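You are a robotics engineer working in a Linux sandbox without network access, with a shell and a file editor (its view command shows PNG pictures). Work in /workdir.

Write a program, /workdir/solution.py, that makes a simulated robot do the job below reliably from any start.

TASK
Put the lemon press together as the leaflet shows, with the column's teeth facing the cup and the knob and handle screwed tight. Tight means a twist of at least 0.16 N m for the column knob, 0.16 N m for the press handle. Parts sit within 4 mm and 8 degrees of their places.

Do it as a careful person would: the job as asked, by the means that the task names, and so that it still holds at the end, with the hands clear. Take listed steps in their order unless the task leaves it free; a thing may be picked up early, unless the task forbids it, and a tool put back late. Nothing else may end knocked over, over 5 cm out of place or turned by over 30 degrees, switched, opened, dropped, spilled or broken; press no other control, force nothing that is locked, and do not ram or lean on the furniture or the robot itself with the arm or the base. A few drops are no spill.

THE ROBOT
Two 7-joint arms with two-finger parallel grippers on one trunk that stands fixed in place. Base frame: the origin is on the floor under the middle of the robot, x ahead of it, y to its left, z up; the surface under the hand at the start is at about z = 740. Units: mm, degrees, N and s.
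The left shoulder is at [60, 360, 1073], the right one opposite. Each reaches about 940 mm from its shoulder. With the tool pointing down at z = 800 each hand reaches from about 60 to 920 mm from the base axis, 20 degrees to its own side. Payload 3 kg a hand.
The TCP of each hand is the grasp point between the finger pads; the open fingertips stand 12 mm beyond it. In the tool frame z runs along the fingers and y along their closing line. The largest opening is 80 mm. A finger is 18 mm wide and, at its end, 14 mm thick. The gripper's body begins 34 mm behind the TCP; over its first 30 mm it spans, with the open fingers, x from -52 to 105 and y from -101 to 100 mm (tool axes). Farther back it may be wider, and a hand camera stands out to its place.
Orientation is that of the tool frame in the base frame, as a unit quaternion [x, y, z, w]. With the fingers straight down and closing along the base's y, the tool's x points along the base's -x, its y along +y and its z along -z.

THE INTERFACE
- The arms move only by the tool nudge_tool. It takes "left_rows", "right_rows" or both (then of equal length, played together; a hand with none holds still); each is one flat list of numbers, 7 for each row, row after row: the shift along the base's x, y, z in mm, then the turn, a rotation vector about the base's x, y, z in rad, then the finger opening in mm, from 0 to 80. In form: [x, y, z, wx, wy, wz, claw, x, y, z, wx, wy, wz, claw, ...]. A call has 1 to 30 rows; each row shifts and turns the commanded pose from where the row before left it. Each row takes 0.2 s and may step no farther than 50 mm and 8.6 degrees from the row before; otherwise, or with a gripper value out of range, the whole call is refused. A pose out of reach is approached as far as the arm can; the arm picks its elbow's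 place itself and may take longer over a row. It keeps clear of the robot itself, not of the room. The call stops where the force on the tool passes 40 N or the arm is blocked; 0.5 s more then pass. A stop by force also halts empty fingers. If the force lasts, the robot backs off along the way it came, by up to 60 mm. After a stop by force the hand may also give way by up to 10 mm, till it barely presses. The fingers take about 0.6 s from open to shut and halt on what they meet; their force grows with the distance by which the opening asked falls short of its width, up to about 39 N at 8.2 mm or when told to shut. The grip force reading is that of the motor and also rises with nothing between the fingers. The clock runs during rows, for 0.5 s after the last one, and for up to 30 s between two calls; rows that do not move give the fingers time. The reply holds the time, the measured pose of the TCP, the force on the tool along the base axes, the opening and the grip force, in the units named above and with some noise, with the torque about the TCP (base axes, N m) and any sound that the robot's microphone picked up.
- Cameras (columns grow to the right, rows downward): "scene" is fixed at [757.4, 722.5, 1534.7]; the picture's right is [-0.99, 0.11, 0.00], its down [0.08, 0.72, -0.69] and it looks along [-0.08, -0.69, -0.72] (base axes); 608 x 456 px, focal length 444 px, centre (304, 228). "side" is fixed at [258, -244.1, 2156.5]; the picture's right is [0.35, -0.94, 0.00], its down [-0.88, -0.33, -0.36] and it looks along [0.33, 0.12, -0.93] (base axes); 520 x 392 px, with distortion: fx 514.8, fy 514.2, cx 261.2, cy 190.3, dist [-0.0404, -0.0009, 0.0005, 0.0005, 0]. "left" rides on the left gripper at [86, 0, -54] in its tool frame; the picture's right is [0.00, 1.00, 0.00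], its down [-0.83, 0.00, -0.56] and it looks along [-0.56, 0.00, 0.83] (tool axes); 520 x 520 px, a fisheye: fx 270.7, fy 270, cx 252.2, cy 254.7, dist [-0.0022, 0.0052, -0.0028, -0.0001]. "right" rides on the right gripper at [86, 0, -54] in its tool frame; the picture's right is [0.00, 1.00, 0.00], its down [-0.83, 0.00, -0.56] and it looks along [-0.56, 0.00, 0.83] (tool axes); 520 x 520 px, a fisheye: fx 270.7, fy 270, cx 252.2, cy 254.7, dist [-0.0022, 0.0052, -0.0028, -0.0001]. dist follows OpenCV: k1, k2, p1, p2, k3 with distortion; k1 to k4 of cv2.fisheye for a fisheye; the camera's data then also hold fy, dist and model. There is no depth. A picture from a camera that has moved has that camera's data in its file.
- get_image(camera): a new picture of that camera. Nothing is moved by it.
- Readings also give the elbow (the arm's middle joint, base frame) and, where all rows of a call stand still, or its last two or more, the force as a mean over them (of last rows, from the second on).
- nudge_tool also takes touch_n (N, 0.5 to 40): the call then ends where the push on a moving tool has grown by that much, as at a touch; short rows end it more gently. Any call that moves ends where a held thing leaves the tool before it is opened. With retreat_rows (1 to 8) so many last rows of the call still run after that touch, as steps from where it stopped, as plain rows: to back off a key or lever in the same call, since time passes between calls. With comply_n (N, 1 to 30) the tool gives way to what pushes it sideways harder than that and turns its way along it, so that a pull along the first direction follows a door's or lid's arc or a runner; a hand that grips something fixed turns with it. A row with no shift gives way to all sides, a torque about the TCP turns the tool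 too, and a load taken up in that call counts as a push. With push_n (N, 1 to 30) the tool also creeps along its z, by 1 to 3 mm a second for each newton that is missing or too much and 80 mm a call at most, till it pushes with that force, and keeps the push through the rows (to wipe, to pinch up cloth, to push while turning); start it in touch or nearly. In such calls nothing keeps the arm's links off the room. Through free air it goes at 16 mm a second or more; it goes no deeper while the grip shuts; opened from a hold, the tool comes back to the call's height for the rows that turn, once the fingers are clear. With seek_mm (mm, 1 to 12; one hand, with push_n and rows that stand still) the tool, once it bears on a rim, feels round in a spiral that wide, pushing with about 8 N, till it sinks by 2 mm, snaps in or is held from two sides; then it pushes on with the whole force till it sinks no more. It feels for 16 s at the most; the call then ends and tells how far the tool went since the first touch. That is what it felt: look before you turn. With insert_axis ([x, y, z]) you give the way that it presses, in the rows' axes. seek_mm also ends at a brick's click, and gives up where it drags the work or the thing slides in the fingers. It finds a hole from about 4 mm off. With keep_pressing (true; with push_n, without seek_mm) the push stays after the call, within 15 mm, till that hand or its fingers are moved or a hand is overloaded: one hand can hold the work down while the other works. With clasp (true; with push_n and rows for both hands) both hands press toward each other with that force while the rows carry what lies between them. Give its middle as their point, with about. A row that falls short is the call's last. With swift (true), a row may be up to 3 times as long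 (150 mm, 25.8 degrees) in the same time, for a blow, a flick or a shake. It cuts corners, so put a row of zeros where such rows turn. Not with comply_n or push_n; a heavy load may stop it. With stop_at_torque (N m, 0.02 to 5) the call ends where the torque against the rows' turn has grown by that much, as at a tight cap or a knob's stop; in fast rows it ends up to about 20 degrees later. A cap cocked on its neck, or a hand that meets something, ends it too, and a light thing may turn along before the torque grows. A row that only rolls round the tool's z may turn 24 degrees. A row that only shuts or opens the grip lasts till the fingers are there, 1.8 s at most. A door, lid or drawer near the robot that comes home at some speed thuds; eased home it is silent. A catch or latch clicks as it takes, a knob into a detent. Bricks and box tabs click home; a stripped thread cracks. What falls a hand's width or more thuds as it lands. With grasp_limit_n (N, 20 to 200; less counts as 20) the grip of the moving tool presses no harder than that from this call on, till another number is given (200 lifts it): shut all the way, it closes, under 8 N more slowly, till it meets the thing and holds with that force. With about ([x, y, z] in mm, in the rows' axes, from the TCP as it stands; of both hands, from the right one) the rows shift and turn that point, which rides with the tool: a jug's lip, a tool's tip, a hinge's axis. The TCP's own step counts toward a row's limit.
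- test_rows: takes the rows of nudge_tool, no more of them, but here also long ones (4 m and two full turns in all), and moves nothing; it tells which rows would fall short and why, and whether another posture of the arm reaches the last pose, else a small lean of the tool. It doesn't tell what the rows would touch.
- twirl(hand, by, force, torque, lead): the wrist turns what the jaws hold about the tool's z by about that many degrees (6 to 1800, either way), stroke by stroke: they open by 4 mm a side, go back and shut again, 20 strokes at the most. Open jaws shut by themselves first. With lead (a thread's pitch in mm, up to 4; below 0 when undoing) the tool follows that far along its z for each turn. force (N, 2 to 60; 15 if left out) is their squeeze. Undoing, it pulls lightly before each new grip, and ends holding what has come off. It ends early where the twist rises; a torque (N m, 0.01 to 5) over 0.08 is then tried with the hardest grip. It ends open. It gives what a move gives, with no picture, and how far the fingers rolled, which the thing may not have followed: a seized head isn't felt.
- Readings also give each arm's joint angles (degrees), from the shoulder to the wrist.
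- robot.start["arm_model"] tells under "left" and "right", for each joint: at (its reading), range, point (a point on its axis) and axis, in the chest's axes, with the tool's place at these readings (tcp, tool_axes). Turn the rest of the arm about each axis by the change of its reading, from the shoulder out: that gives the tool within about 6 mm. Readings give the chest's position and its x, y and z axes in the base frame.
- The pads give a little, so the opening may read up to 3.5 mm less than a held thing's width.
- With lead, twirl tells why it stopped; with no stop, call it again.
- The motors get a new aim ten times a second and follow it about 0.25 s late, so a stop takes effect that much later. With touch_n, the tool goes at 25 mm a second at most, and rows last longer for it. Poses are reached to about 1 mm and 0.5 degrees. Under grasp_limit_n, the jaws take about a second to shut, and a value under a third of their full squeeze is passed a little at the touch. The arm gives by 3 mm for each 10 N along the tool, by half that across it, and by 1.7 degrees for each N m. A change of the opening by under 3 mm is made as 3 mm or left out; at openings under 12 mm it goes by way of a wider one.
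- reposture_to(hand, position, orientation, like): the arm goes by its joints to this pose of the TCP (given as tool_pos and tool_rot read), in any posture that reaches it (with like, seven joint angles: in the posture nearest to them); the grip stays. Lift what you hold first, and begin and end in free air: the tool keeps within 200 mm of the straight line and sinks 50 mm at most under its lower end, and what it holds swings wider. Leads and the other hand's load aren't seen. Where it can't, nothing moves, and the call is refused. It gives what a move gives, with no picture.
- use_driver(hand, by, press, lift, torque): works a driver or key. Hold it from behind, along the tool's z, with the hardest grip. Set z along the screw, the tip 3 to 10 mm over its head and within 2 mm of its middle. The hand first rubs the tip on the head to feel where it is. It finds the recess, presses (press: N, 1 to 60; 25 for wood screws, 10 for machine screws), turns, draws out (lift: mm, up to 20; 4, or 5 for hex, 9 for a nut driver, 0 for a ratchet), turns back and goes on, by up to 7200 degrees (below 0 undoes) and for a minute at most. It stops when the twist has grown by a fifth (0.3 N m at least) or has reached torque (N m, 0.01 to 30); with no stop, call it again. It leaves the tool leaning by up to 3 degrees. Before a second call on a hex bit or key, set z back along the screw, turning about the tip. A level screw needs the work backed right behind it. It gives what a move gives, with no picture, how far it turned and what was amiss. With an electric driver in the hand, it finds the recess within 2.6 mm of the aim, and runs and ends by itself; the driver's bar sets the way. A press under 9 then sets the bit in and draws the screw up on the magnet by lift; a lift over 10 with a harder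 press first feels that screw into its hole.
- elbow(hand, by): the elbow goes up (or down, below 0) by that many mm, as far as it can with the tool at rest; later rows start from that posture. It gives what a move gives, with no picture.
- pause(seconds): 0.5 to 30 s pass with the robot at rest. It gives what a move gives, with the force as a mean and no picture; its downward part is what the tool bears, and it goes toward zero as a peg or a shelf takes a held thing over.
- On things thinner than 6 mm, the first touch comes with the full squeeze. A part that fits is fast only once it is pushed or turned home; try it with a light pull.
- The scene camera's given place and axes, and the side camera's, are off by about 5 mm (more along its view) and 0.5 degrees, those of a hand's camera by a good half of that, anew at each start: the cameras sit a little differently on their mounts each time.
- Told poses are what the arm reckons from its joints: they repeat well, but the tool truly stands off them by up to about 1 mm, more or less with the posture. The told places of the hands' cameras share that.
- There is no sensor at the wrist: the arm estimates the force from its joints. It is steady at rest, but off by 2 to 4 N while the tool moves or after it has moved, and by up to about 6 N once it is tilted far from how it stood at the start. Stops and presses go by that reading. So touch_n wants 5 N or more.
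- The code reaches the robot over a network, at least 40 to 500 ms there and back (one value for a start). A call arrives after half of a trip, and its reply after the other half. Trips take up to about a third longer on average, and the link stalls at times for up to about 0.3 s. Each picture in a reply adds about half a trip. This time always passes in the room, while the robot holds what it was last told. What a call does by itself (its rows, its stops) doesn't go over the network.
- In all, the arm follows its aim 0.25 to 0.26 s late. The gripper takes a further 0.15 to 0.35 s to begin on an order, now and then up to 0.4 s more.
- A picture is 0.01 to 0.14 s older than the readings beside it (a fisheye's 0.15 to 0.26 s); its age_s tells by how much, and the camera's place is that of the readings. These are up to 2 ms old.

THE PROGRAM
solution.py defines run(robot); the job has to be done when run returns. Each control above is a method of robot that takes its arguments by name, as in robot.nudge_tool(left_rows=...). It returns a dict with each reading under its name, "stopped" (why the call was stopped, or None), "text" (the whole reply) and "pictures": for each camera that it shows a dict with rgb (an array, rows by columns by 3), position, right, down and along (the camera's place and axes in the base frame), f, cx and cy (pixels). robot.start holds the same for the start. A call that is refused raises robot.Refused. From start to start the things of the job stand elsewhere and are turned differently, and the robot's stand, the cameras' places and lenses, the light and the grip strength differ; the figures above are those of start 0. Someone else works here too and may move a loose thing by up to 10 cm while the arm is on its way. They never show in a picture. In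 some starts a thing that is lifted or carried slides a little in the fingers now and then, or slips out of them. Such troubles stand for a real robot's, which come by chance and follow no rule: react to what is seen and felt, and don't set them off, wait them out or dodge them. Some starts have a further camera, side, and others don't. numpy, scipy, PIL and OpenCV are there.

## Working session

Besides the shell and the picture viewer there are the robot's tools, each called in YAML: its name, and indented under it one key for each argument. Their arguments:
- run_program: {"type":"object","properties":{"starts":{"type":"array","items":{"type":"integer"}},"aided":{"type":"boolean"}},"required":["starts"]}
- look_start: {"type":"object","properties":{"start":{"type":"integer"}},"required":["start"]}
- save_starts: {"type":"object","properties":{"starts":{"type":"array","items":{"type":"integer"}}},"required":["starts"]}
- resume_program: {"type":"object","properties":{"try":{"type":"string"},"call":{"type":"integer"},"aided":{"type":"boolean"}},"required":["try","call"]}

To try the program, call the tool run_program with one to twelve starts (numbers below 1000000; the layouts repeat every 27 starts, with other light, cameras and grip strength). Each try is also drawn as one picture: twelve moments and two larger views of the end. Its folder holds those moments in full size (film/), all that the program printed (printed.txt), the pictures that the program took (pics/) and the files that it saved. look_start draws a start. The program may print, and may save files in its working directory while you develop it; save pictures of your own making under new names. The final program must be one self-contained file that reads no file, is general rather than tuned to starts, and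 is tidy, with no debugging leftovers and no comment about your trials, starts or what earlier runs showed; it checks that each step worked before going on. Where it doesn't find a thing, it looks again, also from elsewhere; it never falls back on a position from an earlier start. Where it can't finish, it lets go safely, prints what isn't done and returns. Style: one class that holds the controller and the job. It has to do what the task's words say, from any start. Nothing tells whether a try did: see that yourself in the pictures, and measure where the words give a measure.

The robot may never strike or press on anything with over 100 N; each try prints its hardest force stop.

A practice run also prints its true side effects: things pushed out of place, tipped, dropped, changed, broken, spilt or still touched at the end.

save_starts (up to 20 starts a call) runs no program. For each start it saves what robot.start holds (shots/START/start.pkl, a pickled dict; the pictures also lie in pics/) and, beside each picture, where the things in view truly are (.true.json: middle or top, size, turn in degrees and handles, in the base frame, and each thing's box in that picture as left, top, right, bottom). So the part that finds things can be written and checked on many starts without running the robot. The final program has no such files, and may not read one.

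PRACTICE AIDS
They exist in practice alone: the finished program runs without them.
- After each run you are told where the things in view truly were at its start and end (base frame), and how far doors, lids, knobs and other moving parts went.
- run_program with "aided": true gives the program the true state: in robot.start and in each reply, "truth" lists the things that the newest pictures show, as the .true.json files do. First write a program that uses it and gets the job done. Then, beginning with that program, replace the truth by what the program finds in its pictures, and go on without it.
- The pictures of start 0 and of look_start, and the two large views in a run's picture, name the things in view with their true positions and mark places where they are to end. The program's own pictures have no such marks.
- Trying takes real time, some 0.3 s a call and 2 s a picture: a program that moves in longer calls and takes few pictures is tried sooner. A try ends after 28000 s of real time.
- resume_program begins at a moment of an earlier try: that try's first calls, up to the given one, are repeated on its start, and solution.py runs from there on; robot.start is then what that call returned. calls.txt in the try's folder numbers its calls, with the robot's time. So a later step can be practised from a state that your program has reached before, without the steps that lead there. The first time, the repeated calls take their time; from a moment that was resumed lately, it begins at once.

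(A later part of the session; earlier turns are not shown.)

View /workdir/v.png

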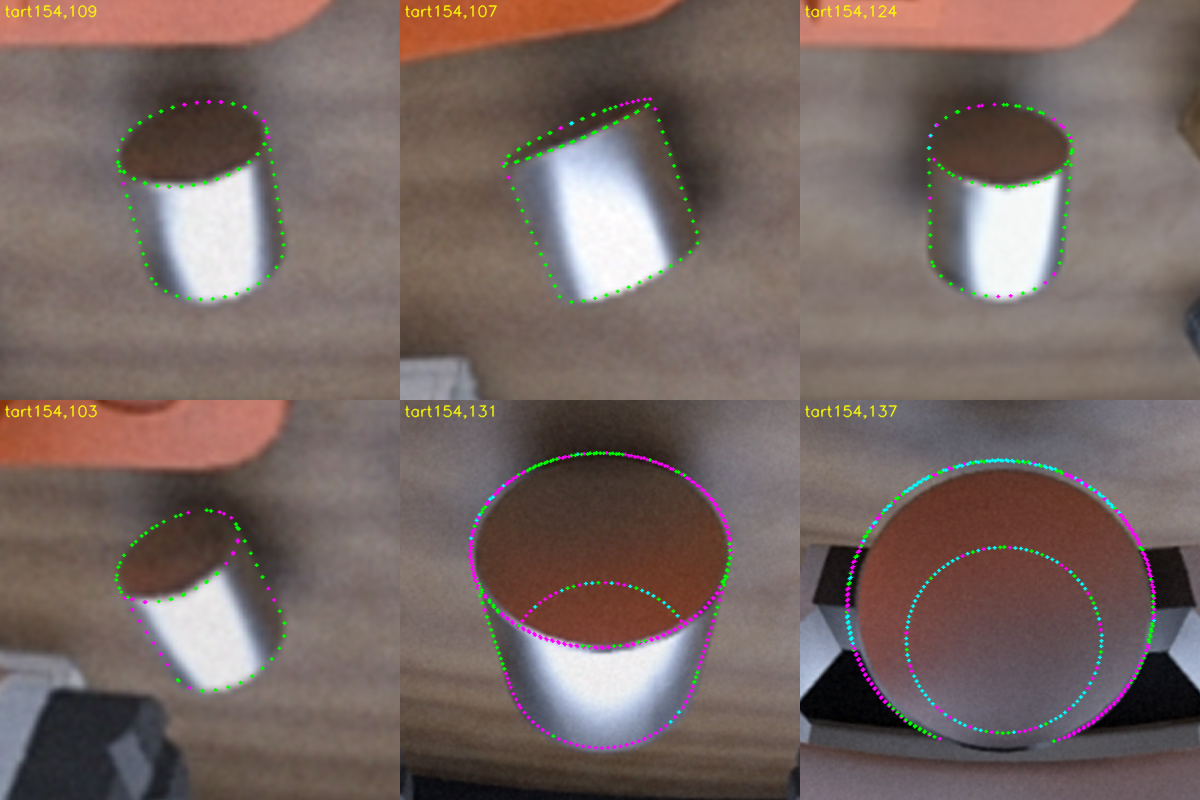

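```bash
cd /workdir && ls && ls src dev | head -150 && wc -l src/* && cat mk.sh
```

```text
__pycache__
at.sh
dev
lg.sh
mk.sh
mx.sh
pics
runs
shots
solution.py
src
start0
tab.txt
tools_tab.py
v.png
v2.png
v3.png
dev:
alib.py
ba.py
cams.pkl
cases30.pkl
crop.py
e1.py
e10.py
e2.py
e3.py
e4.py
e5.py
e6.py
e7.py
e8.py
e9.py
ed.py
eng.py
final_052.py
fun42.pkl
geo.py
hook.py
mont.py
orth.py
prep.py
res31_0.pkl
res31_1.pkl
rp.py
sba.py
shapes_src.txt
slips.txt
src_0605
src_0845
src_v1
sv.py
t1.py
t10.py
t11.py
t12.py
t13.py
t14.py
t15.py
t16.py
t17.py
t18.py
t19.py
t2.py
t20.py
t21.py
t22.py
t23.py
t24.py
t25.py
t26.py
t27.py
t28.py
t29.py
t3.py
t30.py
t31.py
t32.py
t33.py
t34.py
t35.py
t36.py
t37.py
t38.py
t39.py
t4.py
t40.py
t41.py
t42.py
t43.py
t44.py
t45.py
t46.py
t47.py
t48.py
t49.py
t5.py
t50.py
t51.py
t6.py
t60.py
t61.py
t7.py
t70.py
t71.py
t72.py
t73.py
t74.py
t75.py
t76.py
t77.py
t8.py
t9.py
tr.py
x1.py
x2.py
x3.py
x4.py
x5.py
x6.py
x7.py
x8.py
xlib.py
z1.py
z2.py
z3.py
z4.py
z5.py
z6.py
z7.py
z8.py
z9.py

src:
10_geometry.py
20_shapes.py
25_consts.py
30_vision.py
40_search.py
50_plan.py
60_job.py
  150 src/10_geometry.py
   74 src/20_shapes.py
    5 src/25_consts.py
  191 src/30_vision.py
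  103 src/40_search.py
  240 src/50_plan.py
  823 src/60_job.py
 1586 total
#!/bin/bash
cd /workdir; cat src/*.py > solution.py
[ "$1" = final ] || cat dev/hook.py >> solution.py
python3 -m py_compile solution.py && wc solution.py
```

```bash
cd /workdir && cat src/60_job.py | sed -n 1,420p
```

```text
# ---------------------------------------------------------------- the controller and the job

SEARCH_ORDER = ("leaflet", "foot", "block", "arm", "head", "strainer", "funnel", "cup", "column", "handle", "spring",
                "knob")
STATIONS = dict(left=((560, 290, 80), (640, 470, 20), (790, 280, 50), (660, 90, 80)),        # x, y and finger gap
                right=((560, -250, 80), (640, -360, 20), (770, -260, 50), (660, -60, 80)))
SHIFTS = ((0, 0), (-50, 40), (10, -45))                         # of all stations, round by round
SURE_MATCH, GOOD_MATCH, POOR_MATCH = 0.62, 0.45, 0.35
ON_TABLE = (2, 0.3, 0.01, 2)                                    # the doubt about a thing that has been found
NUDGED = (6, 0.3, 0.01, 4)                                      # the same, if it may have been touched since
PROBES = ((0, 0), (0, 0), (1.5, 0), (-1.5, 0), (0, 1.5), (0, -1.5))
PITCH, TIGHT = 1.25, 0.16
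MOST_TRIES = 9


class LemonPressJob:
    """Moves one part at a time, as the state of the table calls for.

    An InterruptedError tells that a move went wrong: everything is then looked at anew. A RuntimeError ends the job.
    """

    def __init__(self, robot):
        self.robot = robot
        self.readings = dict(robot.start)
        self.gaps = dict.fromkeys(HANDS, 80.0)
        self.mounts = {}                                        # each hand's camera in its tool frame
        self.table = ANYWHERE
        self.poses = {}                                         # the things that are found and not held
        self.fitted = {}                                        # the parts on the foot, in its frame
        self.riders = dict(foot=self.fitted, block=dict(IN_BLOCK))
        self.tightened = set()
        self.site = None                                        # where the foot is to stand
        self.held = None
        self.tries = Counter()                                  # how often a hand has gone for each part
        self.failures = []                                      # the plans that went wrong
        self.doubted = set()                                    # the things that once seemed to have been moved

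    # ------------------------------------------------------------ moving

    def call(self, control, **arguments):
        """Uses one of the robot's controls. Returns why it was stopped, or None."""
        reply = getattr(self.robot, control)(**arguments)
        self.readings.update(reply)
        if self.held and reply["stopped"]:
            self.readings.update(self.robot.pause(seconds=1))
        if self.held and self.readings[self.held.hand + "_finger_gap"] < PARTS[self.held.name].width / 2:
            name = self.held.name
            self.let_go()                                       # the fingers may have caught it by an edge
            raise InterruptedError(f"the {name} slipped out of the fingers")
        return reply["stopped"]

    def tool(self, hand):
        turn = Rotation.from_quat(self.readings[hand + "_tool_rot"]).as_rotvec(degrees=True)
        return frame(self.readings[hand + "_tool_pos"], turn)

    def miss(self, hand, goal):
        """How far the tool is from a goal: the larger of the mm and the degrees."""
        error = inverse(goal) @ self.tool(hand)
        return max(length(error[:3, 3]), length(turn_of(error)))

    def follow(self, hand, way, **options):
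        """Goes through these poses, a row for each, and rests for a row. Returns why the arm was stopped, or None."""
        way = [*way, way[-1]]
        for first in range(0, len(way) - 1, 30):
            rows = rows_along(way[first:first + 31], self.gaps[hand])
            stopped = self.call("nudge_tool", **{hand + "_rows": rows}, **options)
            if stopped:
                return stopped
        return None

    def move(self, hand, goal, step=40.0, turn_step=7.0, **options):
        return self.follow(hand, between(hand, self.tool(hand), goal, step, turn_step), **options)

    def settle(self, hand, goal, tries=3):
        for _ in range(tries):
            if self.miss(hand, goal) < 0.6 or self.move(hand, goal, 10):
                break

    def set_gap(self, hand, gap):
        self.gaps[hand] = min(gap, 80.0)
        self.call("nudge_tool", **{hand + "_rows": [0.0] * 6 + [self.gaps[hand]]})

    def wall(self):
        """The y of the table's right end, where the wall is."""
        return GRID[self.table][:, 1].min()

    def obstacles(self, poses):
        """The height map of these things, with a wall behind the table, at its right and a little way to its left."""
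        within = np.logical_or.accumulate((self.table | np.roll(self.table, 22, 1))[::-1])[::-1]
        within = widened(within.astype(np.uint8), 32)
        return np.maximum(height_map(poses), np.where(within, 0, TABLE + 200)).astype(np.float32)

    def things_about(self):
        """The things to keep clear of: those that are found, and a lost part where it may have stayed on the press."""
        due = [name for name in self.loose_parts() if self.base_is_ready(name) and not self.held]
        return {**{name: shifted(seat_of(name, self.poses), z=PARTS[name].entry) for name in due}, **self.poses}

    def clear_levels(self, hand, poses):
        """The height to which each of these tool poses must rise for the arm, with what it holds, to be clear."""
        groups, floor = list(body_points(hand, poses, self.gaps[hand])), TABLE + 45
        if self.held:
            groups.append(apply(poses @ self.held.pose, CLOUDS[self.held.name][::3]))
            floor = TABLE if self.held.name == "foot" else floor
        limit = np.maximum(widened(self.obstacles(self.things_about()), 20), floor) + 14
        lacking = np.max([(limit[cells_of(points)] - points[..., 2]).max(-1) for points in groups], 0)
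        return poses[:, 2, 3] + np.maximum(lacking, 0)

    def within_reach(self, hand, pose):
        """The pose raised clear of everything, and drawn towards the shoulder till the arm is not at a stretch."""
        inward = unit((SHOULDERS[hand] - pose[:3, 3]) * [1, 1, 0])
        poses = np.array([shifted(pose, *distance * inward) for distance in range(0, 150, 8)])
        poses[:, 2, 3] = self.clear_levels(hand, poses)
        return poses[np.argmax(posture(hand, poses).span < 708)]

    def route(self, hand, goal, step):
        """The way from above the tool to above the goal, over whatever is between. A load is kept low."""
        way = between(hand, self.tool(hand), goal, step)
        if self.held:
            way[1:-1, 2, 3] = way[:, 2, 3].min()
        rows = np.arange(len(way))
        way[:, 2, 3] = (self.clear_levels(hand, way) - 1.3 * step * abs(rows - rows[:, None])).max(1)
        return way

    def reposture(self, hand, goal, angles):
        self.call("reposture_to", hand=hand, position=goal[:3, 3].tolist(), like=[float(angle) for angle in angles],
                  orientation=Rotation.from_matrix(goal[:3, :3]).as_quat().tolist())

    def elbow_is_locked(self, hand):
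        """Whether the elbow has snapped through at full stretch, so that rows cannot draw the hand back."""
        return self.readings[hand + "_joint angles"][3] < STRETCHED - 7

    def unlock_elbow(self, hand):
        if self.elbow_is_locked(hand):
            angles = np.array(self.readings[hand + "_joint angles"])
            self.reposture(hand, self.tool(hand), angles + (STRETCHED - angles[3]) * np.array([0, -1, 0, 2, 0, -1, 0]))

    def cross(self, hand, way):
        """Follows a long way, by short stretches near the wall: the elbow drifts out, and has to be put up again."""
        limit, stopped = self.wall() + ELBOW_WIDTH, None
        while len(way) > 1 and not stopped:
            if self.readings[hand + "_elbow"][1] < limit + 32:
                self.call("elbow", hand=hand, by=60)
            rows = int(np.clip((self.readings[hand + "_elbow"][1] - limit) / 14, 1, 29))
            stopped, way = self.follow(hand, way[:rows + 1]), way[rows:]
        return stopped

    def travel(self, hand, goal, stay_up=False):
        """Goes up, across and down to the goal. Returns whether it got there."""
        heavy = self.held and self.held.name == "foot"          # its sway alone may stop the arm
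        step = 12 if heavy else 20 if self.held else 30
        for _ in range(4):
            self.unlock_elbow(hand)
            way = self.route(hand, goal, step)
            end = way[-1] if stay_up else goal
            stopped = self.miss(hand, way[0]) > 2 and self.move(hand, way[0], step)
            stopped = stopped or self.miss(hand, way[-1]) > 2 and self.cross(hand, way)
            if not stopped and self.miss(hand, way[-1]) < 9 and self.miss(hand, end) > 2:
                stopped = self.move(hand, end, step)
            if not (stopped and heavy or self.elbow_is_locked(hand)):
                break
        return self.miss(hand, end) < 9

    def go(self, hand, goal, stay_up=False):
        if not self.travel(hand, goal, stay_up):
            raise InterruptedError(f"the {hand} hand was held up on its way")

    def park(self, hand):
        rest = standing(420, 370 * SIDE[hand] + 30, TABLE + 350) @ DOWN
        if self.miss(hand, rest) > 10:
            level = max(TABLE + 290, height_map(without(self.things_about(), "leaflet")).max() + 60)
            self.move(hand, shifted(self.tool(hand), z=max(0, level - self.tool(hand)[2, 3])))
            self.reposture(hand, rest, self.robot.start[hand + "_joint angles"])

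    def reaches(self, hand, poses):
        """Whether the robot reckons that the tool gets through these poses, in this order."""
        poses = [self.tool(hand), *poses]
        way = [poses[0]] + [pose for a, b in zip(poses, poses[1:]) for pose in between(hand, a, b, 200, 45)[1:]]
        return "fall short" not in self.robot.test_rows(**{hand + "_rows": rows_along(way[:31], 80)})["text"]

    # ------------------------------------------------------------ seeing

    def look(self, hand):
        self.call("get_image", camera=hand)
        picture, tool = self.readings["pictures"][hand], self.tool(hand)
        return Record(rgb=picture["rgb"].astype(np.float32), hand=hand, tool=tool, dist=list(picture["dist"]),
                      gap=self.readings[hand + "_finger_gap"], eye=tool @ self.mounts.get(hand, CAMERA_MOUNT),
                      focal=np.array([picture["f"], picture["fy"]]), centre=np.array([picture["cx"], picture["cy"]]))

    def look_about(self, hand, pose):
        """Views from either side of a pose, as low as is safe."""
        sides = [self.within_reach(hand, pose @ frame((0, side, 0))) for side in (-50, 50)]
        return [self.look(hand) for side in sides if self.travel(hand, side, stay_up=True)]

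    def look_round_press(self, hand):
        """Slanting views of the press from three sides."""
        middle = (self.poses["foot"] @ frame((0, -45, 115)))[:3, 3]
        facing = math.degrees(math.atan2(*(middle - SHOULDERS[hand])[1::-1]))
        poses = np.array([standing(*middle, facing + yaw) @ frame((-105, 0, 80)) @ DOWN for yaw in (-70, 0, 70)])
        self.gaps[hand] = 80.0
        return [self.look(hand) for pose in poses if self.travel(hand, self.within_reach(hand, pose))]

    def calibrate(self, hand, views):
        """Finds how the camera sits on its mount, from where it sees its own fingers."""
        sights = [(Record(**{**vars(view), "eye": CAMERA_MOUNT}), both_fingers(FINGER_LINES, view.gap), [])
                  for view in views]
        result = fit(sights, CAMERA_MOUNT, (1.9, 1.9, 4.5, 0.2, 0.2, 0.2), 20)
        if result.match >= GOOD_MATCH:
            self.mounts[hand] = inverse(result.motion) @ CAMERA_MOUNT
            for view in views:
                view.eye = view.tool @ self.mounts[hand]

    def blockers(self, view, name):
        """The triangles that may hide a thing in a view: the hand, what it holds, and the other things."""
        faces = [apply(view.tool, joined(PALM, both_fingers(FINGER, view.gap)).faces)]
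        if self.held and self.held.name != name:
            faces.append(apply(view.tool @ self.held.pose, SHAPES[self.held.name].faces))
        return faces + [apply(pose, SHAPES[other].faces) for other, pose in self.poses.items() if other != name]

    def with_riders(self, name):
        riders = self.riders.get(name, {})
        return joined(SHAPES[name], *(placed(SHAPES[rider], pose) for rider, pose in riders.items()))

    def free_things(self):
        return [name for name in SEARCH_ORDER if all(name not in riders for riders in self.riders.values())]

    def put(self, name, pose):
        self.poses[name] = pose
        for base, riders in self.riders.items():
            if name == base:
                self.poses.update({rider: pose @ relative for rider, relative in riders.items()})
            elif name in riders:
                riders[name] = inverse(self.poses[base]) @ pose

    def forget(self, name):
        """Drops what is known of the place of a thing, and of what it carries. The press stays as it is."""
        self.riders["block"].pop(name, None)
        if name not in self.fitted:
            self.poses = without(self.poses, name, *self.riders.get(name, ()))

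    def measure(self, name, pose, views, spread, reach, shape=None):
        """Fits a thing's shape to views. The spread is the doubt sideways, upward, in tilt and in yaw."""
        sideways, upward, tilt, yaw = spread
        axes = pose
        if tilt_of(pose) > 15:
            axes, upward, tilt = frame(apply(pose, CLOUDS[name]).mean(0)), max(upward, 1), max(tilt, 2)
        elif name in PARTS and PARTS[name].is_round:
            yaw = 0.01
        sights = [(view, placed(shape or SHAPES[name], pose), self.blockers(view, name)) for view in views]
        result = fit(sights, axes, (sideways, sideways, upward, tilt, tilt, yaw), reach)
        result.pose = result.motion @ pose
        return result

    def locate(self, name, views, spread, reach=12):
        """Corrects the pose of a thing, if the views show it about where it was thought to be. Returns the match."""
        result = self.measure(name, self.poses[name], views, spread, reach)
        if name == "funnel" and name not in self.fitted:
            result = self.measure(name, self.by_its_tab(result.pose, views), views, (0.7, 0.3, 0.3, 2.5), 8)
        if result.match >= GOOD_MATCH:
            self.put(name, result.pose)
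            if name == "column" and name not in self.fitted:
                self.orient(name, views, teeth, [spin(yaw) for yaw in SQUARE])
            if name == "cup" and tilt_of(result.pose) > 45:
                self.orient(name, views, mouth, [np.eye(4), frame((0, 0, 52), (180, 0, 0))])
            if name == "knob":
                self.orient(name, views, bore, [np.eye(4), frame((0, 0, 20), (180, 0, 0))])
            if name == "spring" and dot(result.pose[:3, 2], (-1, 0, 2)) < 0:        # either end will do as its top
                self.put(name, result.pose @ frame((0, 0, 35.2), (180, 0, 0)))
        return result.match

    def orient(self, name, views, mark, turns):
        """Of the turns that leave a part's outline as it is, takes one that shows its mark, or else one that may."""
        poses = self.poses[name] @ np.array(turns)
        seen = np.fmax.reduce([[mark(view, pose, self.blockers(view, name)) for pose in poses] for view in views])
        self.put(name, poses[np.argmax(np.nan_to_num(seen, nan=1))])

    def by_its_tab(self, pose, views):
        """The funnel's pose, spun to where the views show its tab, if they do: the rest of it fits at any spin."""
        most = 175 if tilt_of(pose) > 15 else 28
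        spun = [pose @ spin(yaw) for yaw in range(-most, most + 1, 7)]
        worths = [worth(self.measure("funnel", turn, views, (0.5, 0.5, 0.3, 1.2), 8, TAB)) for turn in spun]
        return spun[np.argmax(worths)] if max(worths) > GOOD_MATCH + 0.03 else pose

    def locate_held(self, views):
        """Corrects the pose of the held part in the hand, in which it may have slid down or swung."""
        held = self.held
        sights = [(Record(**{**vars(view), "eye": self.mounts[held.hand]}),
                   [apply(inverse(view.tool), faces) for faces in self.blockers(view, held.name)]) for view in views]

        def attempt(pose, sights, spread, reach, bonus):
            shape = placed(SHAPES[held.name], pose)
            result = fit([(view, shape, blockers) for view, blockers in sights], np.eye(4), spread, reach)
            return Record(pose=result.motion @ pose, match=result.match, merit=result.match + bonus)

        results = [attempt(held.pose, sights, (0.8, 0.5, 0.8, 0.6, 1.5, 0.8), 8, 0.05),
                   attempt(held.pose, sights, (3, 1, 4, 1, 6, 1.5), 30, 0)]
        if max(result.match for result in results) < held.match - 0.1:
            for slide, swing in itertools.product((0, 8, 16, 24), (-18, 0, 18)):
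                pose = frame(-slide * views[-1].tool[2, :3], (0, swing, 0)) @ held.pose
                results.append(attempt(pose, sights[-1:], (3, 1, 3, 1, 6, 1.5), 24, -0.05))
        best = max(results, key=lambda result: result.merit)
        if best.match >= POOR_MATCH:
            held.pose, held.match = best.pose, best.match

    def watch(self, view):
        """Checks that a view shows the things nearby where they were."""
        for name in self.free_things():
            if name not in self.doubted and length(self.poses[name][:2, 3] - view.tool[:2, 3]) < 260:
                result = self.measure(name, self.poses[name], [view], ON_TABLE, 6)
                if result.seen > 0.5 and result.match < POOR_MATCH:
                    self.doubted.add(name)
                    raise InterruptedError(f"the {name} is not where it was")

    def find_in_block(self, name, views):
        """The best fit of a part that stands or leans in the drying block, which looks the same from both sides."""
        leans = [np.eye(4)] + [frame(turn=turn) for turn in itertools.product((-8, 0, 8), (-8, 0, 8), [0]) if any(turn)]
        places = [self.poses["block"] @ spin(yaw) @ IN_BLOCK[name] @ lean for yaw in ALONG for lean in leans]
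        results = [self.measure(name, place, nearest(views, place), (2, 1, 2.5, 3), 14) for place in places]
        return max(results, key=lambda result: result.match - tilt_of(result.pose) / 200)

    def find_on_press(self, name, views):
        """The best fit of a part at its seat, or as a jolt may have left it."""
        seat = seat_of(name, self.poses)
        seated = self.measure(name, seat, views, (1.5, 2.5, 2, 2), 16)
        jolted = [self.measure(name, seat @ jolt, views, (3, 1.5, 4, 5), 10) for jolt in JOLTED.get(name, ())]
        if name == "strainer":                                  # it rests seated, well aslant or far out on the rim
            seated.pose = seat
            jolted = [result for result in sorted(jolted, key=lambda result: -result.match)
                      if tilt_of(inverse(seat) @ result.pose) > 12 or length((result.pose - seat)[:2, 3]) > 14][:1]
            for result, doubt in zip([seated, *jolted], (1.4, 0.5)):    # its rim may pass for the funnel's
                dome = self.measure(name, result.pose, views, (doubt, doubt, 0.5, 0), 8, DOME)
                result.match = (result.match + dome.match) / 2
        return max([seated, *jolted], key=lambda result: result.match + 0.035 * (result is seated))

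    def find_by_colour(self, name, rest, free, volume, views, propped=False):
        """The best fit of a thing that rests in this way, at the likeliest of the free places."""
        shape, yaws = self.with_riders(name), np.arange(0, 360, 8.0)
        if name == "leaflet":
            free, yaws = free | True, np.arange(-135, -44, 3.0)
        elif name in PARTS and PARTS[name].is_round and abs(rest[2, 2]) > 0.99:
            yaws = yaws[:1]
        rough, fine = ((8, 3, 7, 7), (2, 1.5, 3, 2)) if propped else ((8, 0.1, 0.01, 7), ON_TABLE)
        results = []
        for place in likely_places(volume, placed(PLAIN.get(name, shape), rest), yaws, free, 6):
            near = nearest(views, place)
            pose = self.measure(name, place @ rest, near, rough, 20, shape).pose
            results.append(self.measure(name, pose, near, fine, 6, shape))
            results[-1].match = worth(results[-1]) if name in PARTS else results[-1].match
        return max(results, key=lambda result: result.match)

    def search(self, name, volumes, views):
        """Looks for a thing on the table and in the block; if it may have fallen, also on the press and on others."""
        fallen = name in STEPS[1:] and bool(self.failures)
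        free = (self.table | np.roll(self.table, -8 * fallen, 0)) & ~covered(self.poses, 4)
        results = [self.find_by_colour(name, rest, free, volume, views)
                   for rest in (rests(name) if fallen else [np.eye(4)]) for volume in volumes]
        if name in IN_BLOCK and "block" in self.poses:
            results.append(self.find_in_block(name, views))
        if fallen and self.base_is_ready(name):
            results.append(self.find_on_press(name, nearest(views, self.poses["foot"])))
        if fallen and max(result.match for result in results) < SURE_MATCH:
            unlike = [other for other in SHAPES if (other in PLASTIC) != (name in PLASTIC)]
            free = covered(without(self.poses, "leaflet"), 70) & ~covered(without(self.poses, "block", *unlike), 4)
            ways = [(rest, free) for rest in propped_rests(name)]
            ways += [(shifted(rest, z=level), free & covered({ledge: self.poses[ledge]}, 4))
                     for ledge, level in LEDGES.items() if ledge in self.poses for rest in rests(name)]
            results += [self.find_by_colour(name, *way, volumes[1], views, True) for way in ways if way[1].any()]
        best = max(results, key=lambda result: result.match + 0.03 * (tilt_of(result.pose) < 15))
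        if best.match >= GOOD_MATCH:
            self.put(name, best.pose)
            self.locate(name, nearest(views, best.pose), ON_TABLE, 4)

    def survey(self, first_round=0):
        """Looks over the table with both hands, from new places each round, till everything is found."""
        for shift in SHIFTS[first_round:]:
            views = []
            for hand, other in (HANDS, HANDS[::-1]):
                self.park(other)
                for x, y, gap in STATIONS[hand]:
                    self.gaps[hand] = gap
                    self.travel(hand, shifted(standing(x, y, TABLE + 300), *shift) @ DOWN, stay_up=True)
                    views.append(self.look(hand))
                if hand not in self.mounts:
                    self.calibrate(hand, [view for view in views if view.hand == hand])
            self.table = table_top(views)
            volumes = tone_volume(views), tone_volume(views, self.table)
            if self.fitted and "foot" in self.poses:
                views += self.look_round_press(hand)
            self.park(hand)
            for name in self.free_things():
                if name in self.poses and self.locate(name, nearest(views, self.poses[name]), NUDGED, 18) < GOOD_MATCH:
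                    self.forget(name)
            for name in self.free_things():
                if name not in self.poses:
                    self.search(name, volumes, views)
            missing = [name for name in SHAPES if name not in self.poses]
            missing += [f"fingers of the {hand} hand" for hand in HANDS if hand not in self.mounts]
            if not missing:
                self.take_stock(nearest(views, self.poses["foot"]))
                return
        raise RuntimeError("the cameras did not find the " + " and the ".join(missing))

    # ------------------------------------------------------------ the state of the press

    def loose_parts(self):
        return [name for name in STEPS[1:] if name not in self.fitted]

    def base_is_ready(self, name):
        return "foot" in self.poses and PARTS[name].base in ("foot", *self.fitted)

    def seat_error(self, name):
        return inverse(seat_of(name, self.poses)) @ self.poses[name]

    def in_place(self, name):
        error = self.seat_error(name)
        return length(error[:3, 3]) < 4 and (tilt_of(error) if PARTS[name].is_round else length(turn_of(error))) < 7

    def take_stock(self, views):
        """Counts the parts that are in place as fitted, after a new look at those that a jolt may have shifted."""
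```

```bash
cd /workdir && cat src/60_job.py | sed -n 420,823p
```

```text
        """Counts the parts that are in place as fitted, after a new look at those that a jolt may have shifted."""
        for name in JOLTED:
            result = name in self.fitted and self.find_on_press(name, views)
            if result and result.match >= GOOD_MATCH:
                del self.fitted[name]
                self.put(name, result.pose)
        for name in self.loose_parts():
            if self.base_is_ready(name) and self.in_place(name) and (name not in SCREWED or name in self.tightened):
                self.fitted[name] = inverse(self.poses["foot"]) @ self.poses[name]

    # ------------------------------------------------------------ planning

    def at_turn_of(self, name, poses, site):
        """The things as they will stand when a part's turn has come."""
        earlier = [other for other in STEPS[:STEPS.index(name)] if other not in self.fitted]
        return {**poses, **{other: site @ PARTS[other].seat for other in earlier}}

    def grips(self, name, hand, poses, upright=False):
        """The best holds in which a hand can take a part from among these things, and what each costs."""
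        spec = PARTS[name]
        allowed = (lean_of(spec.holds) < 1) | (not upright)
        picks, cost = poses[name] @ spec.holds[allowed], spec.prices[allowed]
        if spec.is_round and not upright:                       # at a stretch, the fingers' very ends will do
            short = picks.copy()
            short[:, :2, 3] -= 12 * picks[:, :2, 2]
            picks, cost = np.concatenate([picks, short]), np.r_[cost, cost + 3]
        lifts = np.maximum(TABLE + 2 - lowest(picks, FINGERTIPS), 0)
        picks[:, 2, 3] += lifts
        cost = cost + lifts / 3 + reach_cost(hand, picks, 60)
        usable = np.isfinite(cost) & (lifts < 9) & (abs(picks[:, 2, 1]) < 0.25) & (lean_of(picks) < 52)
        groups = body_points(hand, picks[usable], spec.opening)
        cost = cost[usable] + crowding(groups, self.obstacles(without(poses, name)))
        cost[np.isinf(crowding(groups[1:], height_map({name: poses[name]})))] = np.inf
        best = np.argsort(cost)[:min(40, np.sum(cost < TOO_HARD))]
        return inverse(poses[name]) @ picks[usable][best], cost[best]

    def grasp_cost(self, name, poses):
        return min(self.grips(name, hand, poses)[1].min(initial=np.inf) for hand in HANDS)

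    def plans(self, name, goals, poses, prices=0.0, base=None, held=None):
        """Ways to bring a part to one of the goals with one grasp, or with the one it is held in; cheapest first."""
        spec, heights = PARTS[name], self.obstacles(without(poses, name))
        rise = spec.entry - spec.let_go + 20 if base else 40
        plans, on_thread = [], base and name in SCREWED
        for hand in [held.hand] if held else HANDS:
            holds, cost = (inverse(held.pose)[None], 0) if held else self.grips(name, hand, poses, on_thread)
            puts = goals[:, None] @ holds
            for failure in self.failures:                       # a way like one that failed costs more
                if (failure.name, failure.hand) == (name, hand):
                    cost = cost + (6 * alike(puts, failure.goal @ failure.hold) if held else
                                   3 * alike(holds, failure.hold))
            arm = posture(hand, puts)
            rolling = abs(arm.roll - posture(hand, poses[name] @ holds).roll) / 300
            rolling += 12 * ramp(arm.roll, 60, -30) * bool(on_thread)   # the first stroke wants room
            cost = cost + np.reshape(prices, (-1, 1)) + rolling + reach_cost(hand, puts, rise)
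            cost += 8 * ramp(arm.wrist[..., 1] - self.wall(), 160, 90)
            best = np.unravel_index(np.argsort(cost, None)[:min(400, np.isfinite(cost).sum())], cost.shape)
            cost = cost[best] + crowding(body_points(hand, puts[best], spec.width + 8), heights)
            plans += [Record(name=name, hand=hand, pick=poses[name] @ holds[j], hold=holds[j], goal=goals[i], base=base,
                             rise=rise, cost=total) for i, j, total in zip(*best, cost) if np.isfinite(total)]
        return sorted(plans, key=lambda plan: plan.cost)

    def seating_plans(self, name, poses):
        spec = PARTS[name]
        goals = seat_of(name, poses) @ frame((0, 0, spec.let_go)) @ spins(name, 15)
        return self.plans(name, goals, poses, base=spec.base)

    def edge_cost(self, points):
        """A cost for working near the table's edge, where what falls may be lost."""
        return 3 * ramp(room_about(points, ~self.table), 170, 60)

    def aside_plans(self, name, for_part=None):
        """Ways to set a part on a free spot from which it can be seated, and where it is out of another's way."""
        others = without(self.poses, name)
        pose = self.tool(self.held.hand) @ self.held.pose if self.held else self.poses[name]
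        taken = height_map(others) + height_map(without({"foot": self.site}, name)) + ~self.table > 0
        spots = lattice(range(580, 800, 25), range(-350, 476, 25), [0] if PARTS[name].is_round else range(0, 360, 45))
        room = room_about(apply(spots, CLOUDS[name][::20]), taken)
        reach = np.min([length(spots[:, :2, 3] - SHOULDERS[hand][:2]) for hand in HANDS], 0)
        ranks = np.where(room > 15, 4 * ramp(room, 70, 15) + 4 * ramp(reach, 680, 800), np.inf)
        ranks += length(spots[:, :2, 3] - pose[:2, 3]) / 200 + self.edge_cost(spots[:, None, :3, 3])
        ways = (spins(name, 30)[:, None] @ stances(name, pose)).reshape(-1, 4, 4)
        goals, prices = np.zeros((0, 4, 4)), []
        while len(goals) < 24 * len(ways) and np.isfinite(ranks.min()):
            index = ranks.argmin()
            there, options = {**others, name: spots[index]}, spots[index] @ ways
            price = ranks[index]
            if for_part and self.grasp_cost(for_part, without(there, *self.movable_things(name, for_part))) > HARD:
                price += 30
            if name != "foot":
                price += cheapest(self.seating_plans(name, self.at_turn_of(name, there, self.site)), 30)
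            lying, aslant = options[:, 2, 2] < 0.75, options[:, 2, 2] < 0.99
            prices.extend(price + 4 * aslant + lying * (20 + 10 * options[:, 0, 2]))
            goals = np.concatenate([goals, options])
            apart = spots - spots[index]
            ranks[length(apart[:, :2, 3]) + 40 * length(apart[:, 0, :2]) < 55] = np.inf
        prices = np.where(room_about(apply(goals, CLOUDS[name][::20]), taken) > 12, prices, np.inf)
        return self.plans(name, goals, {**others, name: pose}, prices, held=self.held)

    def feasible(self, plans):
        """The first of the plans that the robot's own reckoning agrees with."""
        for plan in plans[:3] + plans[3:120:6]:
            put = plan.goal @ plan.hold
            level = max(plan.pick[2, 3] + 50, put[2, 3] + plan.rise)
            over = [shifted(pose, z=level - pose[2, 3]) for pose in (plan.pick, put)]
            way = [shifted(put, z=plan.rise)] if self.held else [over[0], plan.pick, *over]
            if self.reaches(plan.hand, [*way, put]):
                return plan
        return None

    def movable_things(self, *apart_from):
        names = self.loose_parts() + ["foot"] * (not self.fitted)
        return [name for name in names if name not in apart_from]

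    def hindrances(self, name):
        """What had best be moved before a part is grasped."""
        place = self.poses[name][:2, 3]
        near = sorted(self.movable_things(name), key=lambda other: length(self.poses[other][:2, 3] - place))
        best, least = (), self.grasp_cost(name, self.poses)
        for group in (group for count in (1, 2, 3) for group in itertools.combinations(near[:5], count)):
            bother = sum(DETOUR[other] for other in group) / 3
            cost = bother + self.grasp_cost(name, without(self.poses, *group)) if bother < least else np.inf
            best, least = (group, cost) if cost < least else (best, least)
        return sorted(best, key=lambda other: self.grasp_cost(other, self.poses) + DETOUR[other] / 3)

    def clearing_plan(self, name):
        """The move that frees the way to a part, if it needs one."""
        plans = (self.feasible(self.aside_plans(other, name)) for other in self.hindrances(name))
        return next(filter(None, plans), None)

    def crossed_by(self, sites):
        """For each site of the foot, which of the loose parts are in its way."""
        loose = [name for name in self.loose_parts() if name not in self.riders["block"]]
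        rooms = [room_about(apply(sites, FOOTPRINT), height_map({name: self.poses[name]}) > 0) for name in loose]
        return [list(itertools.compress(loose, room < 14)) for room in np.transpose(rooms)]

    def site_cost(self, site, in_the_way):
        """What it would cost to bring the foot to a site and to build the press there."""
        poses = without(self.poses, *in_the_way)
        cost = 0 if np.allclose(site, poses["foot"]) else cheapest(self.plans("foot", site[None], poses), np.inf) / 2
        for name in STEPS[1:]:
            if name in poses:
                cost += cheapest(self.seating_plans(name, self.at_turn_of(name, poses, site)), DETOUR[name])
        return cost

    def choose_site(self):
        """Where both hands can best work on the foot."""
        sites = np.array([self.poses["foot"], *lattice(range(590, 800, 22), range(-154, 199, 22), range(0, 360, 20))])
        outlines, crossed = apply(sites, FOOTPRINT), [[]] + self.crossed_by(sites[1:])
        price = 1 + length(outlines - outlines[0]).mean(1) / 60 + [6 * len(names) for names in crossed]
        fixed = without(self.poses, *(name for name in STEPS if name not in self.riders["block"]))
        price[room_about(outlines, height_map(fixed) + ~self.table > 0) < 12] = np.inf
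        price[0] = 0
        price += self.edge_cost(apply(sites, np.array([(0, 0, 0), (41, 0, 0)])))
        ranks = price.copy()
        for name in STEPS[1:]:
            spec = PARTS[name]
            goals = (sites @ spec.seat)[:, None, None] @ spins(name, 90)[:, None]
            costs = [np.full(len(sites), DETOUR[name])]
            for hand in HANDS:
                holds, cost = self.grips(name, hand, self.poses, name in SCREWED)
                cost = cost[:8] + reach_cost(hand, goals @ holds[:8], spec.entry + 20)
                costs.append(cost.min((1, 2), initial=np.inf))
            ranks += np.min(costs, 0)
        over_stud = (sites @ PARTS["handle"].seat)[:, None] @ grasps((0, 0, 100), SQUARE, 0)
        ranks += np.minimum(*(reach_cost(hand, over_stud, 40).min(1) for hand in HANDS))
        ranks[0] = 0 if np.isfinite(ranks[0]) else np.inf
        options = []
        for _ in range(16):
            index = ranks.argmin()
            options.append((price[index] + self.site_cost(sites[index], crossed[index]), index))
            ranks[length(outlines - outlines[index]).mean(1) < 28 * (index > 0) + 1e-6] = np.inf
        return sites[min(options)[1]]

    def preparations(self):
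        """The moves that come before the next step: fetching what would be out of reach, and placing the foot."""
        if self.fitted or length(apply(self.site, FOOTPRINT) - apply(self.poses["foot"], FOOTPRINT)).mean() < 14:
            self.site = self.poses["foot"]
        in_the_way = [] if self.site is self.poses["foot"] else self.crossed_by(self.site[None])[0]
        for name in self.loose_parts():
            alone = self.at_turn_of(name, without(self.poses, *self.movable_things(name)), self.site)
            if name in in_the_way or name != self.loose_parts()[0] and self.grasp_cost(name, alone) > HARD:
                yield self.clearing_plan(name) or self.feasible(self.aside_plans(name))
        if self.site is not self.poses["foot"] and not in_the_way:
            yield self.feasible(self.plans("foot", self.site[None], self.poses)) or self.clearing_plan("foot")
        self.site = self.poses["foot"]

    def next_plan(self):
        """The move that is due, going by where everything now is."""
        if self.held:
            return self.feasible(self.aside_plans(self.held.name))
        if self.site is None:
            self.site = self.choose_site()
        name = self.loose_parts()[0]
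        for other in sorted(self.loose_parts(), key=lambda other: -lowest(self.poses[other], CLOUDS[other])):
            under = self.movable_things(other) + [*self.fitted, "foot"] * (other != name)
            plan = lies_on(other, under, self.poses) and self.feasible(self.aside_plans(other))
            if plan:
                return plan
        over_it = [other for other in STEPS[STEPS.index(name):] if other in self.fitted and other != "spring"]
        if over_it:
            return self.feasible(self.aside_plans(over_it[-1]))
        plan = next(filter(None, self.preparations()), None)
        plan = plan or self.clearing_plan(name) or self.feasible(self.seating_plans(name, self.poses))
        if not plan and name == "column":                       # it stands safest in the foot, till it is turned there
            turned_seats = seat_of(name, self.poses) @ np.array([spin(yaw) for yaw in SQUARE])
            plan = self.feasible(self.plans(name, turned_seats, self.poses, base="foot"))
        return plan or self.feasible(self.aside_plans(name))

    # ------------------------------------------------------------ handling

    def grasp(self, plan):
        """Shuts the fingers on a part, after a look at its neighbours and a close look at it."""
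        name, hand, spec = plan.name, plan.hand, PARTS[plan.name]
        self.gaps[hand] = spec.opening
        self.go(hand, shifted(plan.pick, z=55), stay_up=True)
        self.watch(self.look(hand))
        self.go(hand, shifted(plan.pick, z=55))
        if self.locate(name, [self.look(hand)], (4, 0.3, 0.3, 3), 20) < GOOD_MATCH:
            self.forget(name)
            raise InterruptedError(f"the {name} is not where it was")
        pick = self.poses[name] @ plan.hold
        if length((pick - plan.pick)[:3, 3]) > 25 or length(turn_of(inverse(pick) @ plan.pick)) > 25:
            raise InterruptedError(f"the {name} stands otherwise than was thought")
        self.settle(hand, shifted(pick, z=30))
        self.move(hand, pick, 5, touch_n=8)
        if self.tool(hand)[2, 3] < pick[2, 3] + 3:
            self.settle(hand, pick, 2)
            self.set_gap(hand, 0)
        if abs(self.readings[hand + "_finger_gap"] - spec.width) > 4:
            self.set_gap(hand, spec.opening)
            self.move(hand, shifted(pick, z=55), 9)
            self.forget(name)
            raise InterruptedError(f"the fingers missed the {name}")

    def lift(self, plan):
        """Takes the grasped part up a little, off its thread if need be, and looks how it sits in the fingers."""
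        name, hand = plan.name, plan.hand
        on_thread = name in SCREWED and self.base_is_ready(name) and length(self.seat_error(name)[:3, 3]) < 20
        in_hand = inverse(self.tool(hand)) @ self.poses.pop(name)
        self.held = Record(name=name, hand=hand, pose=shifted(in_hand, y=-(in_hand @ plan.hold)[1, 3]), match=0.65)
        for riders in self.riders.values():
            riders.pop(name, None)
        if on_thread:
            self.unscrew(name, hand)
        self.move(hand, shifted(self.tool(hand), z=45 if name == "column" else 22), 6)
        self.locate_held([self.look(hand)])

    def lower(self, plan):
        """Brings the held part down on its base, or on the table, feeling about if it does not go all the way.

        Returns the pose in which it should come to rest.
        """
        name, hand, base, spec = plan.name, plan.hand, plan.base, PARTS[plan.name]
        rise, depth = (spec.entry - spec.let_go + 7, 3) if base else (10 if name == "foot" else 25, 14)
        entered = rise - 16 if base else 0
        on_base = inverse(self.poses[base]) @ plan.goal if base else None

        def goal():
            return self.poses[base] @ on_base if base else plan.goal

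        def tool_at(*offset):                                   # the foot sags in the fingers, and the table rights it
            return shifted(goal(), *offset) @ (plan.hold if name == "foot" else inverse(self.held.pose))

        def height():
            return (self.tool(hand) @ self.held.pose - goal())[2, 3]

        views = self.look_about(hand, tool_at(0, 0, rise)) if base else []
        for offset in PROBES:
            self.go(hand, tool_at(0, 0, rise + 8))
            views.append(self.look(hand))
            self.locate_held(views)
            if base and self.locate(base, views, (1.5, 0.8, 0.7, 1.2)) < POOR_MATCH:
                raise InterruptedError(f"the {base} is not where it was")
            self.settle(hand, tool_at(*offset, rise), 4 if base else 1)
            for harder in (0, 3, 6):                            # a part that is well in but binds is not drawn back
                self.move(hand, tool_at(*offset, -depth), 4, touch_n=spec.touch + harder)
                if not base or height() > spec.slack:
                    self.locate_held([self.look(hand)])
                if not spec.slack < height() < entered:
                    break
            if height() < max(spec.slack, entered):
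                return shifted(goal(), z=-spec.let_go) if base else self.tool(hand) @ self.held.pose
            self.move(hand, tool_at(*offset, rise), 6)
            views = []
        raise InterruptedError(f"the {name} does not go down")

    def release(self, hand, gap):
        """Opens the fingers by stages: a sudden release may jolt the press."""
        grip = self.readings[hand + "_finger_gap"]
        for stage in (grip - 2, grip + 1, gap):
            self.set_gap(hand, max(stage, 0))

    def let_go(self):
        """Opens the fingers a little and draws the hand up."""
        (name, hand), self.held = (self.held.name, self.held.hand), None
        self.release(hand, max(self.readings[hand + "_finger_gap"], PARTS[name].width) + 9)
        self.move(hand, shifted(self.tool(hand), z=45), 9)

    def roll(self, hand, axis, angle, sink):
        """Rolls the tool clockwise about a thread's axis, and down it. Returns the torque against that turn."""
        self.move(hand, axis @ standing(0, 0, -sink, -angle) @ inverse(axis) @ self.tool(hand))
        return dot(self.readings[hand + "_torque"], axis[:3, 2])

    def screw_down(self, plan):
        """Runs the knob or the handle down its thread, stroke by stroke, till the twist passes TIGHT for a while.

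        The torque reading is rough, so it counts from that of the first two turns, which are free.
        """
        name, hand, spec = plan.name, plan.hand, PARTS[plan.name]
        axis = self.tool(hand) @ self.held.pose
        axis = axis @ spin(120 - posture(hand, axis @ plan.hold).roll)
        torques, excess = [], 0.0
        for _ in range(18):
            self.roll(hand, axis, 0, 1)
            for _ in range(round((posture(hand, self.tool(hand)).roll + 120) / 30)):
                torques.append(self.roll(hand, axis, 30, PITCH / 12))
                excess = max(0, excess + torques[-1] - np.mean(torques[:24]) - TIGHT) * (len(torques) > 24)
                if excess > 0.5:
                    self.tightened.add(name)
                    break
            self.roll(hand, axis, -2, 1.5)                      # a column that hangs in the grip would drop and jolt
            if name in self.tightened:
                return
            self.release(hand, spec.width + 12)
            self.settle(hand, shifted(axis, z=-min(len(torques) * PITCH / 12, spec.let_go)) @ plan.hold)
            self.set_gap(hand, 0)

    def unscrew(self, name, hand):
        self.tightened.discard(name)
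        for _ in range(5):
            if "come off" in (self.call("twirl", hand=hand, by=-900, force=60, lead=-PITCH) or ""):
                return
        self.let_go()
        raise RuntimeError(f"the {name} has to come off again, but does not")

    def carry_out(self, plan):
        """Moves a part as planned, and looks where it then is."""
        name, hand = plan.name, plan.hand
        if not self.held:
            self.grasp(plan)
            self.lift(plan)
        pose = self.lower(plan)
        if plan.base and name in SCREWED:
            self.screw_down(plan)
        self.let_go()
        self.put(name, pose)
        views = self.look_about(hand, self.tool(hand)) + (self.look_round_press(hand) if plan.base else [])
        self.park(hand)
        if self.locate(name, views, (1.5, 1.5, 2, 2), 16) < GOOD_MATCH:
            self.forget(name)
            raise InterruptedError(f"the {name} is not where it was put")
        if plan.base:
            self.take_stock(views)

    # ------------------------------------------------------------ the job

    def assemble(self):
        unsure, dead_ends = True, 0
        while self.loose_parts():
            if unsure and not self.held:
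                self.survey(dead_ends)
                unsure = False
                continue
            plan = self.next_plan()
            dead_ends = 0 if plan else dead_ends + 1
            if dead_ends == len(SHIFTS) or plan and self.tries[plan.name] >= MOST_TRIES + 2 * bool(self.held):
                raise RuntimeError(f"there is no way to fit the {self.loose_parts()[0]}")
            if not plan:                                        # the part may have been seen wrongly
                self.forget(self.loose_parts()[0])
                unsure = True
                continue
            self.tries[plan.name] += 1
            try:
                self.carry_out(plan)
            except InterruptedError as trouble:
                print(f"Looking again: {trouble}.")
                self.failures.append(plan)
                unsure = True
                if not self.held:
                    self.park(plan.hand)

    def withdraw(self):
        """Lowers what is still held till it touches, lets go of it, and takes both hands away."""
        with contextlib.suppress(InterruptedError, self.robot.Refused):
            if self.held:
                hand = self.held.hand
                self.move(hand, shifted(self.tool(hand), z=-350), 4, touch_n=PARTS[self.held.name].touch)
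                self.let_go()
        for hand in HANDS:
            with contextlib.suppress(self.robot.Refused):
                self.park(hand)

    def run(self):
        try:
            self.assemble()
            print("The press is put together.")
        except Exception as trouble:                            # whatever it is, the hands must end empty and clear
            print(f"Stopped: {trouble}. Not fitted: {', '.join(self.loose_parts())}.")
        self.withdraw()


def run(robot):
    LemonPressJob(robot).run()
```

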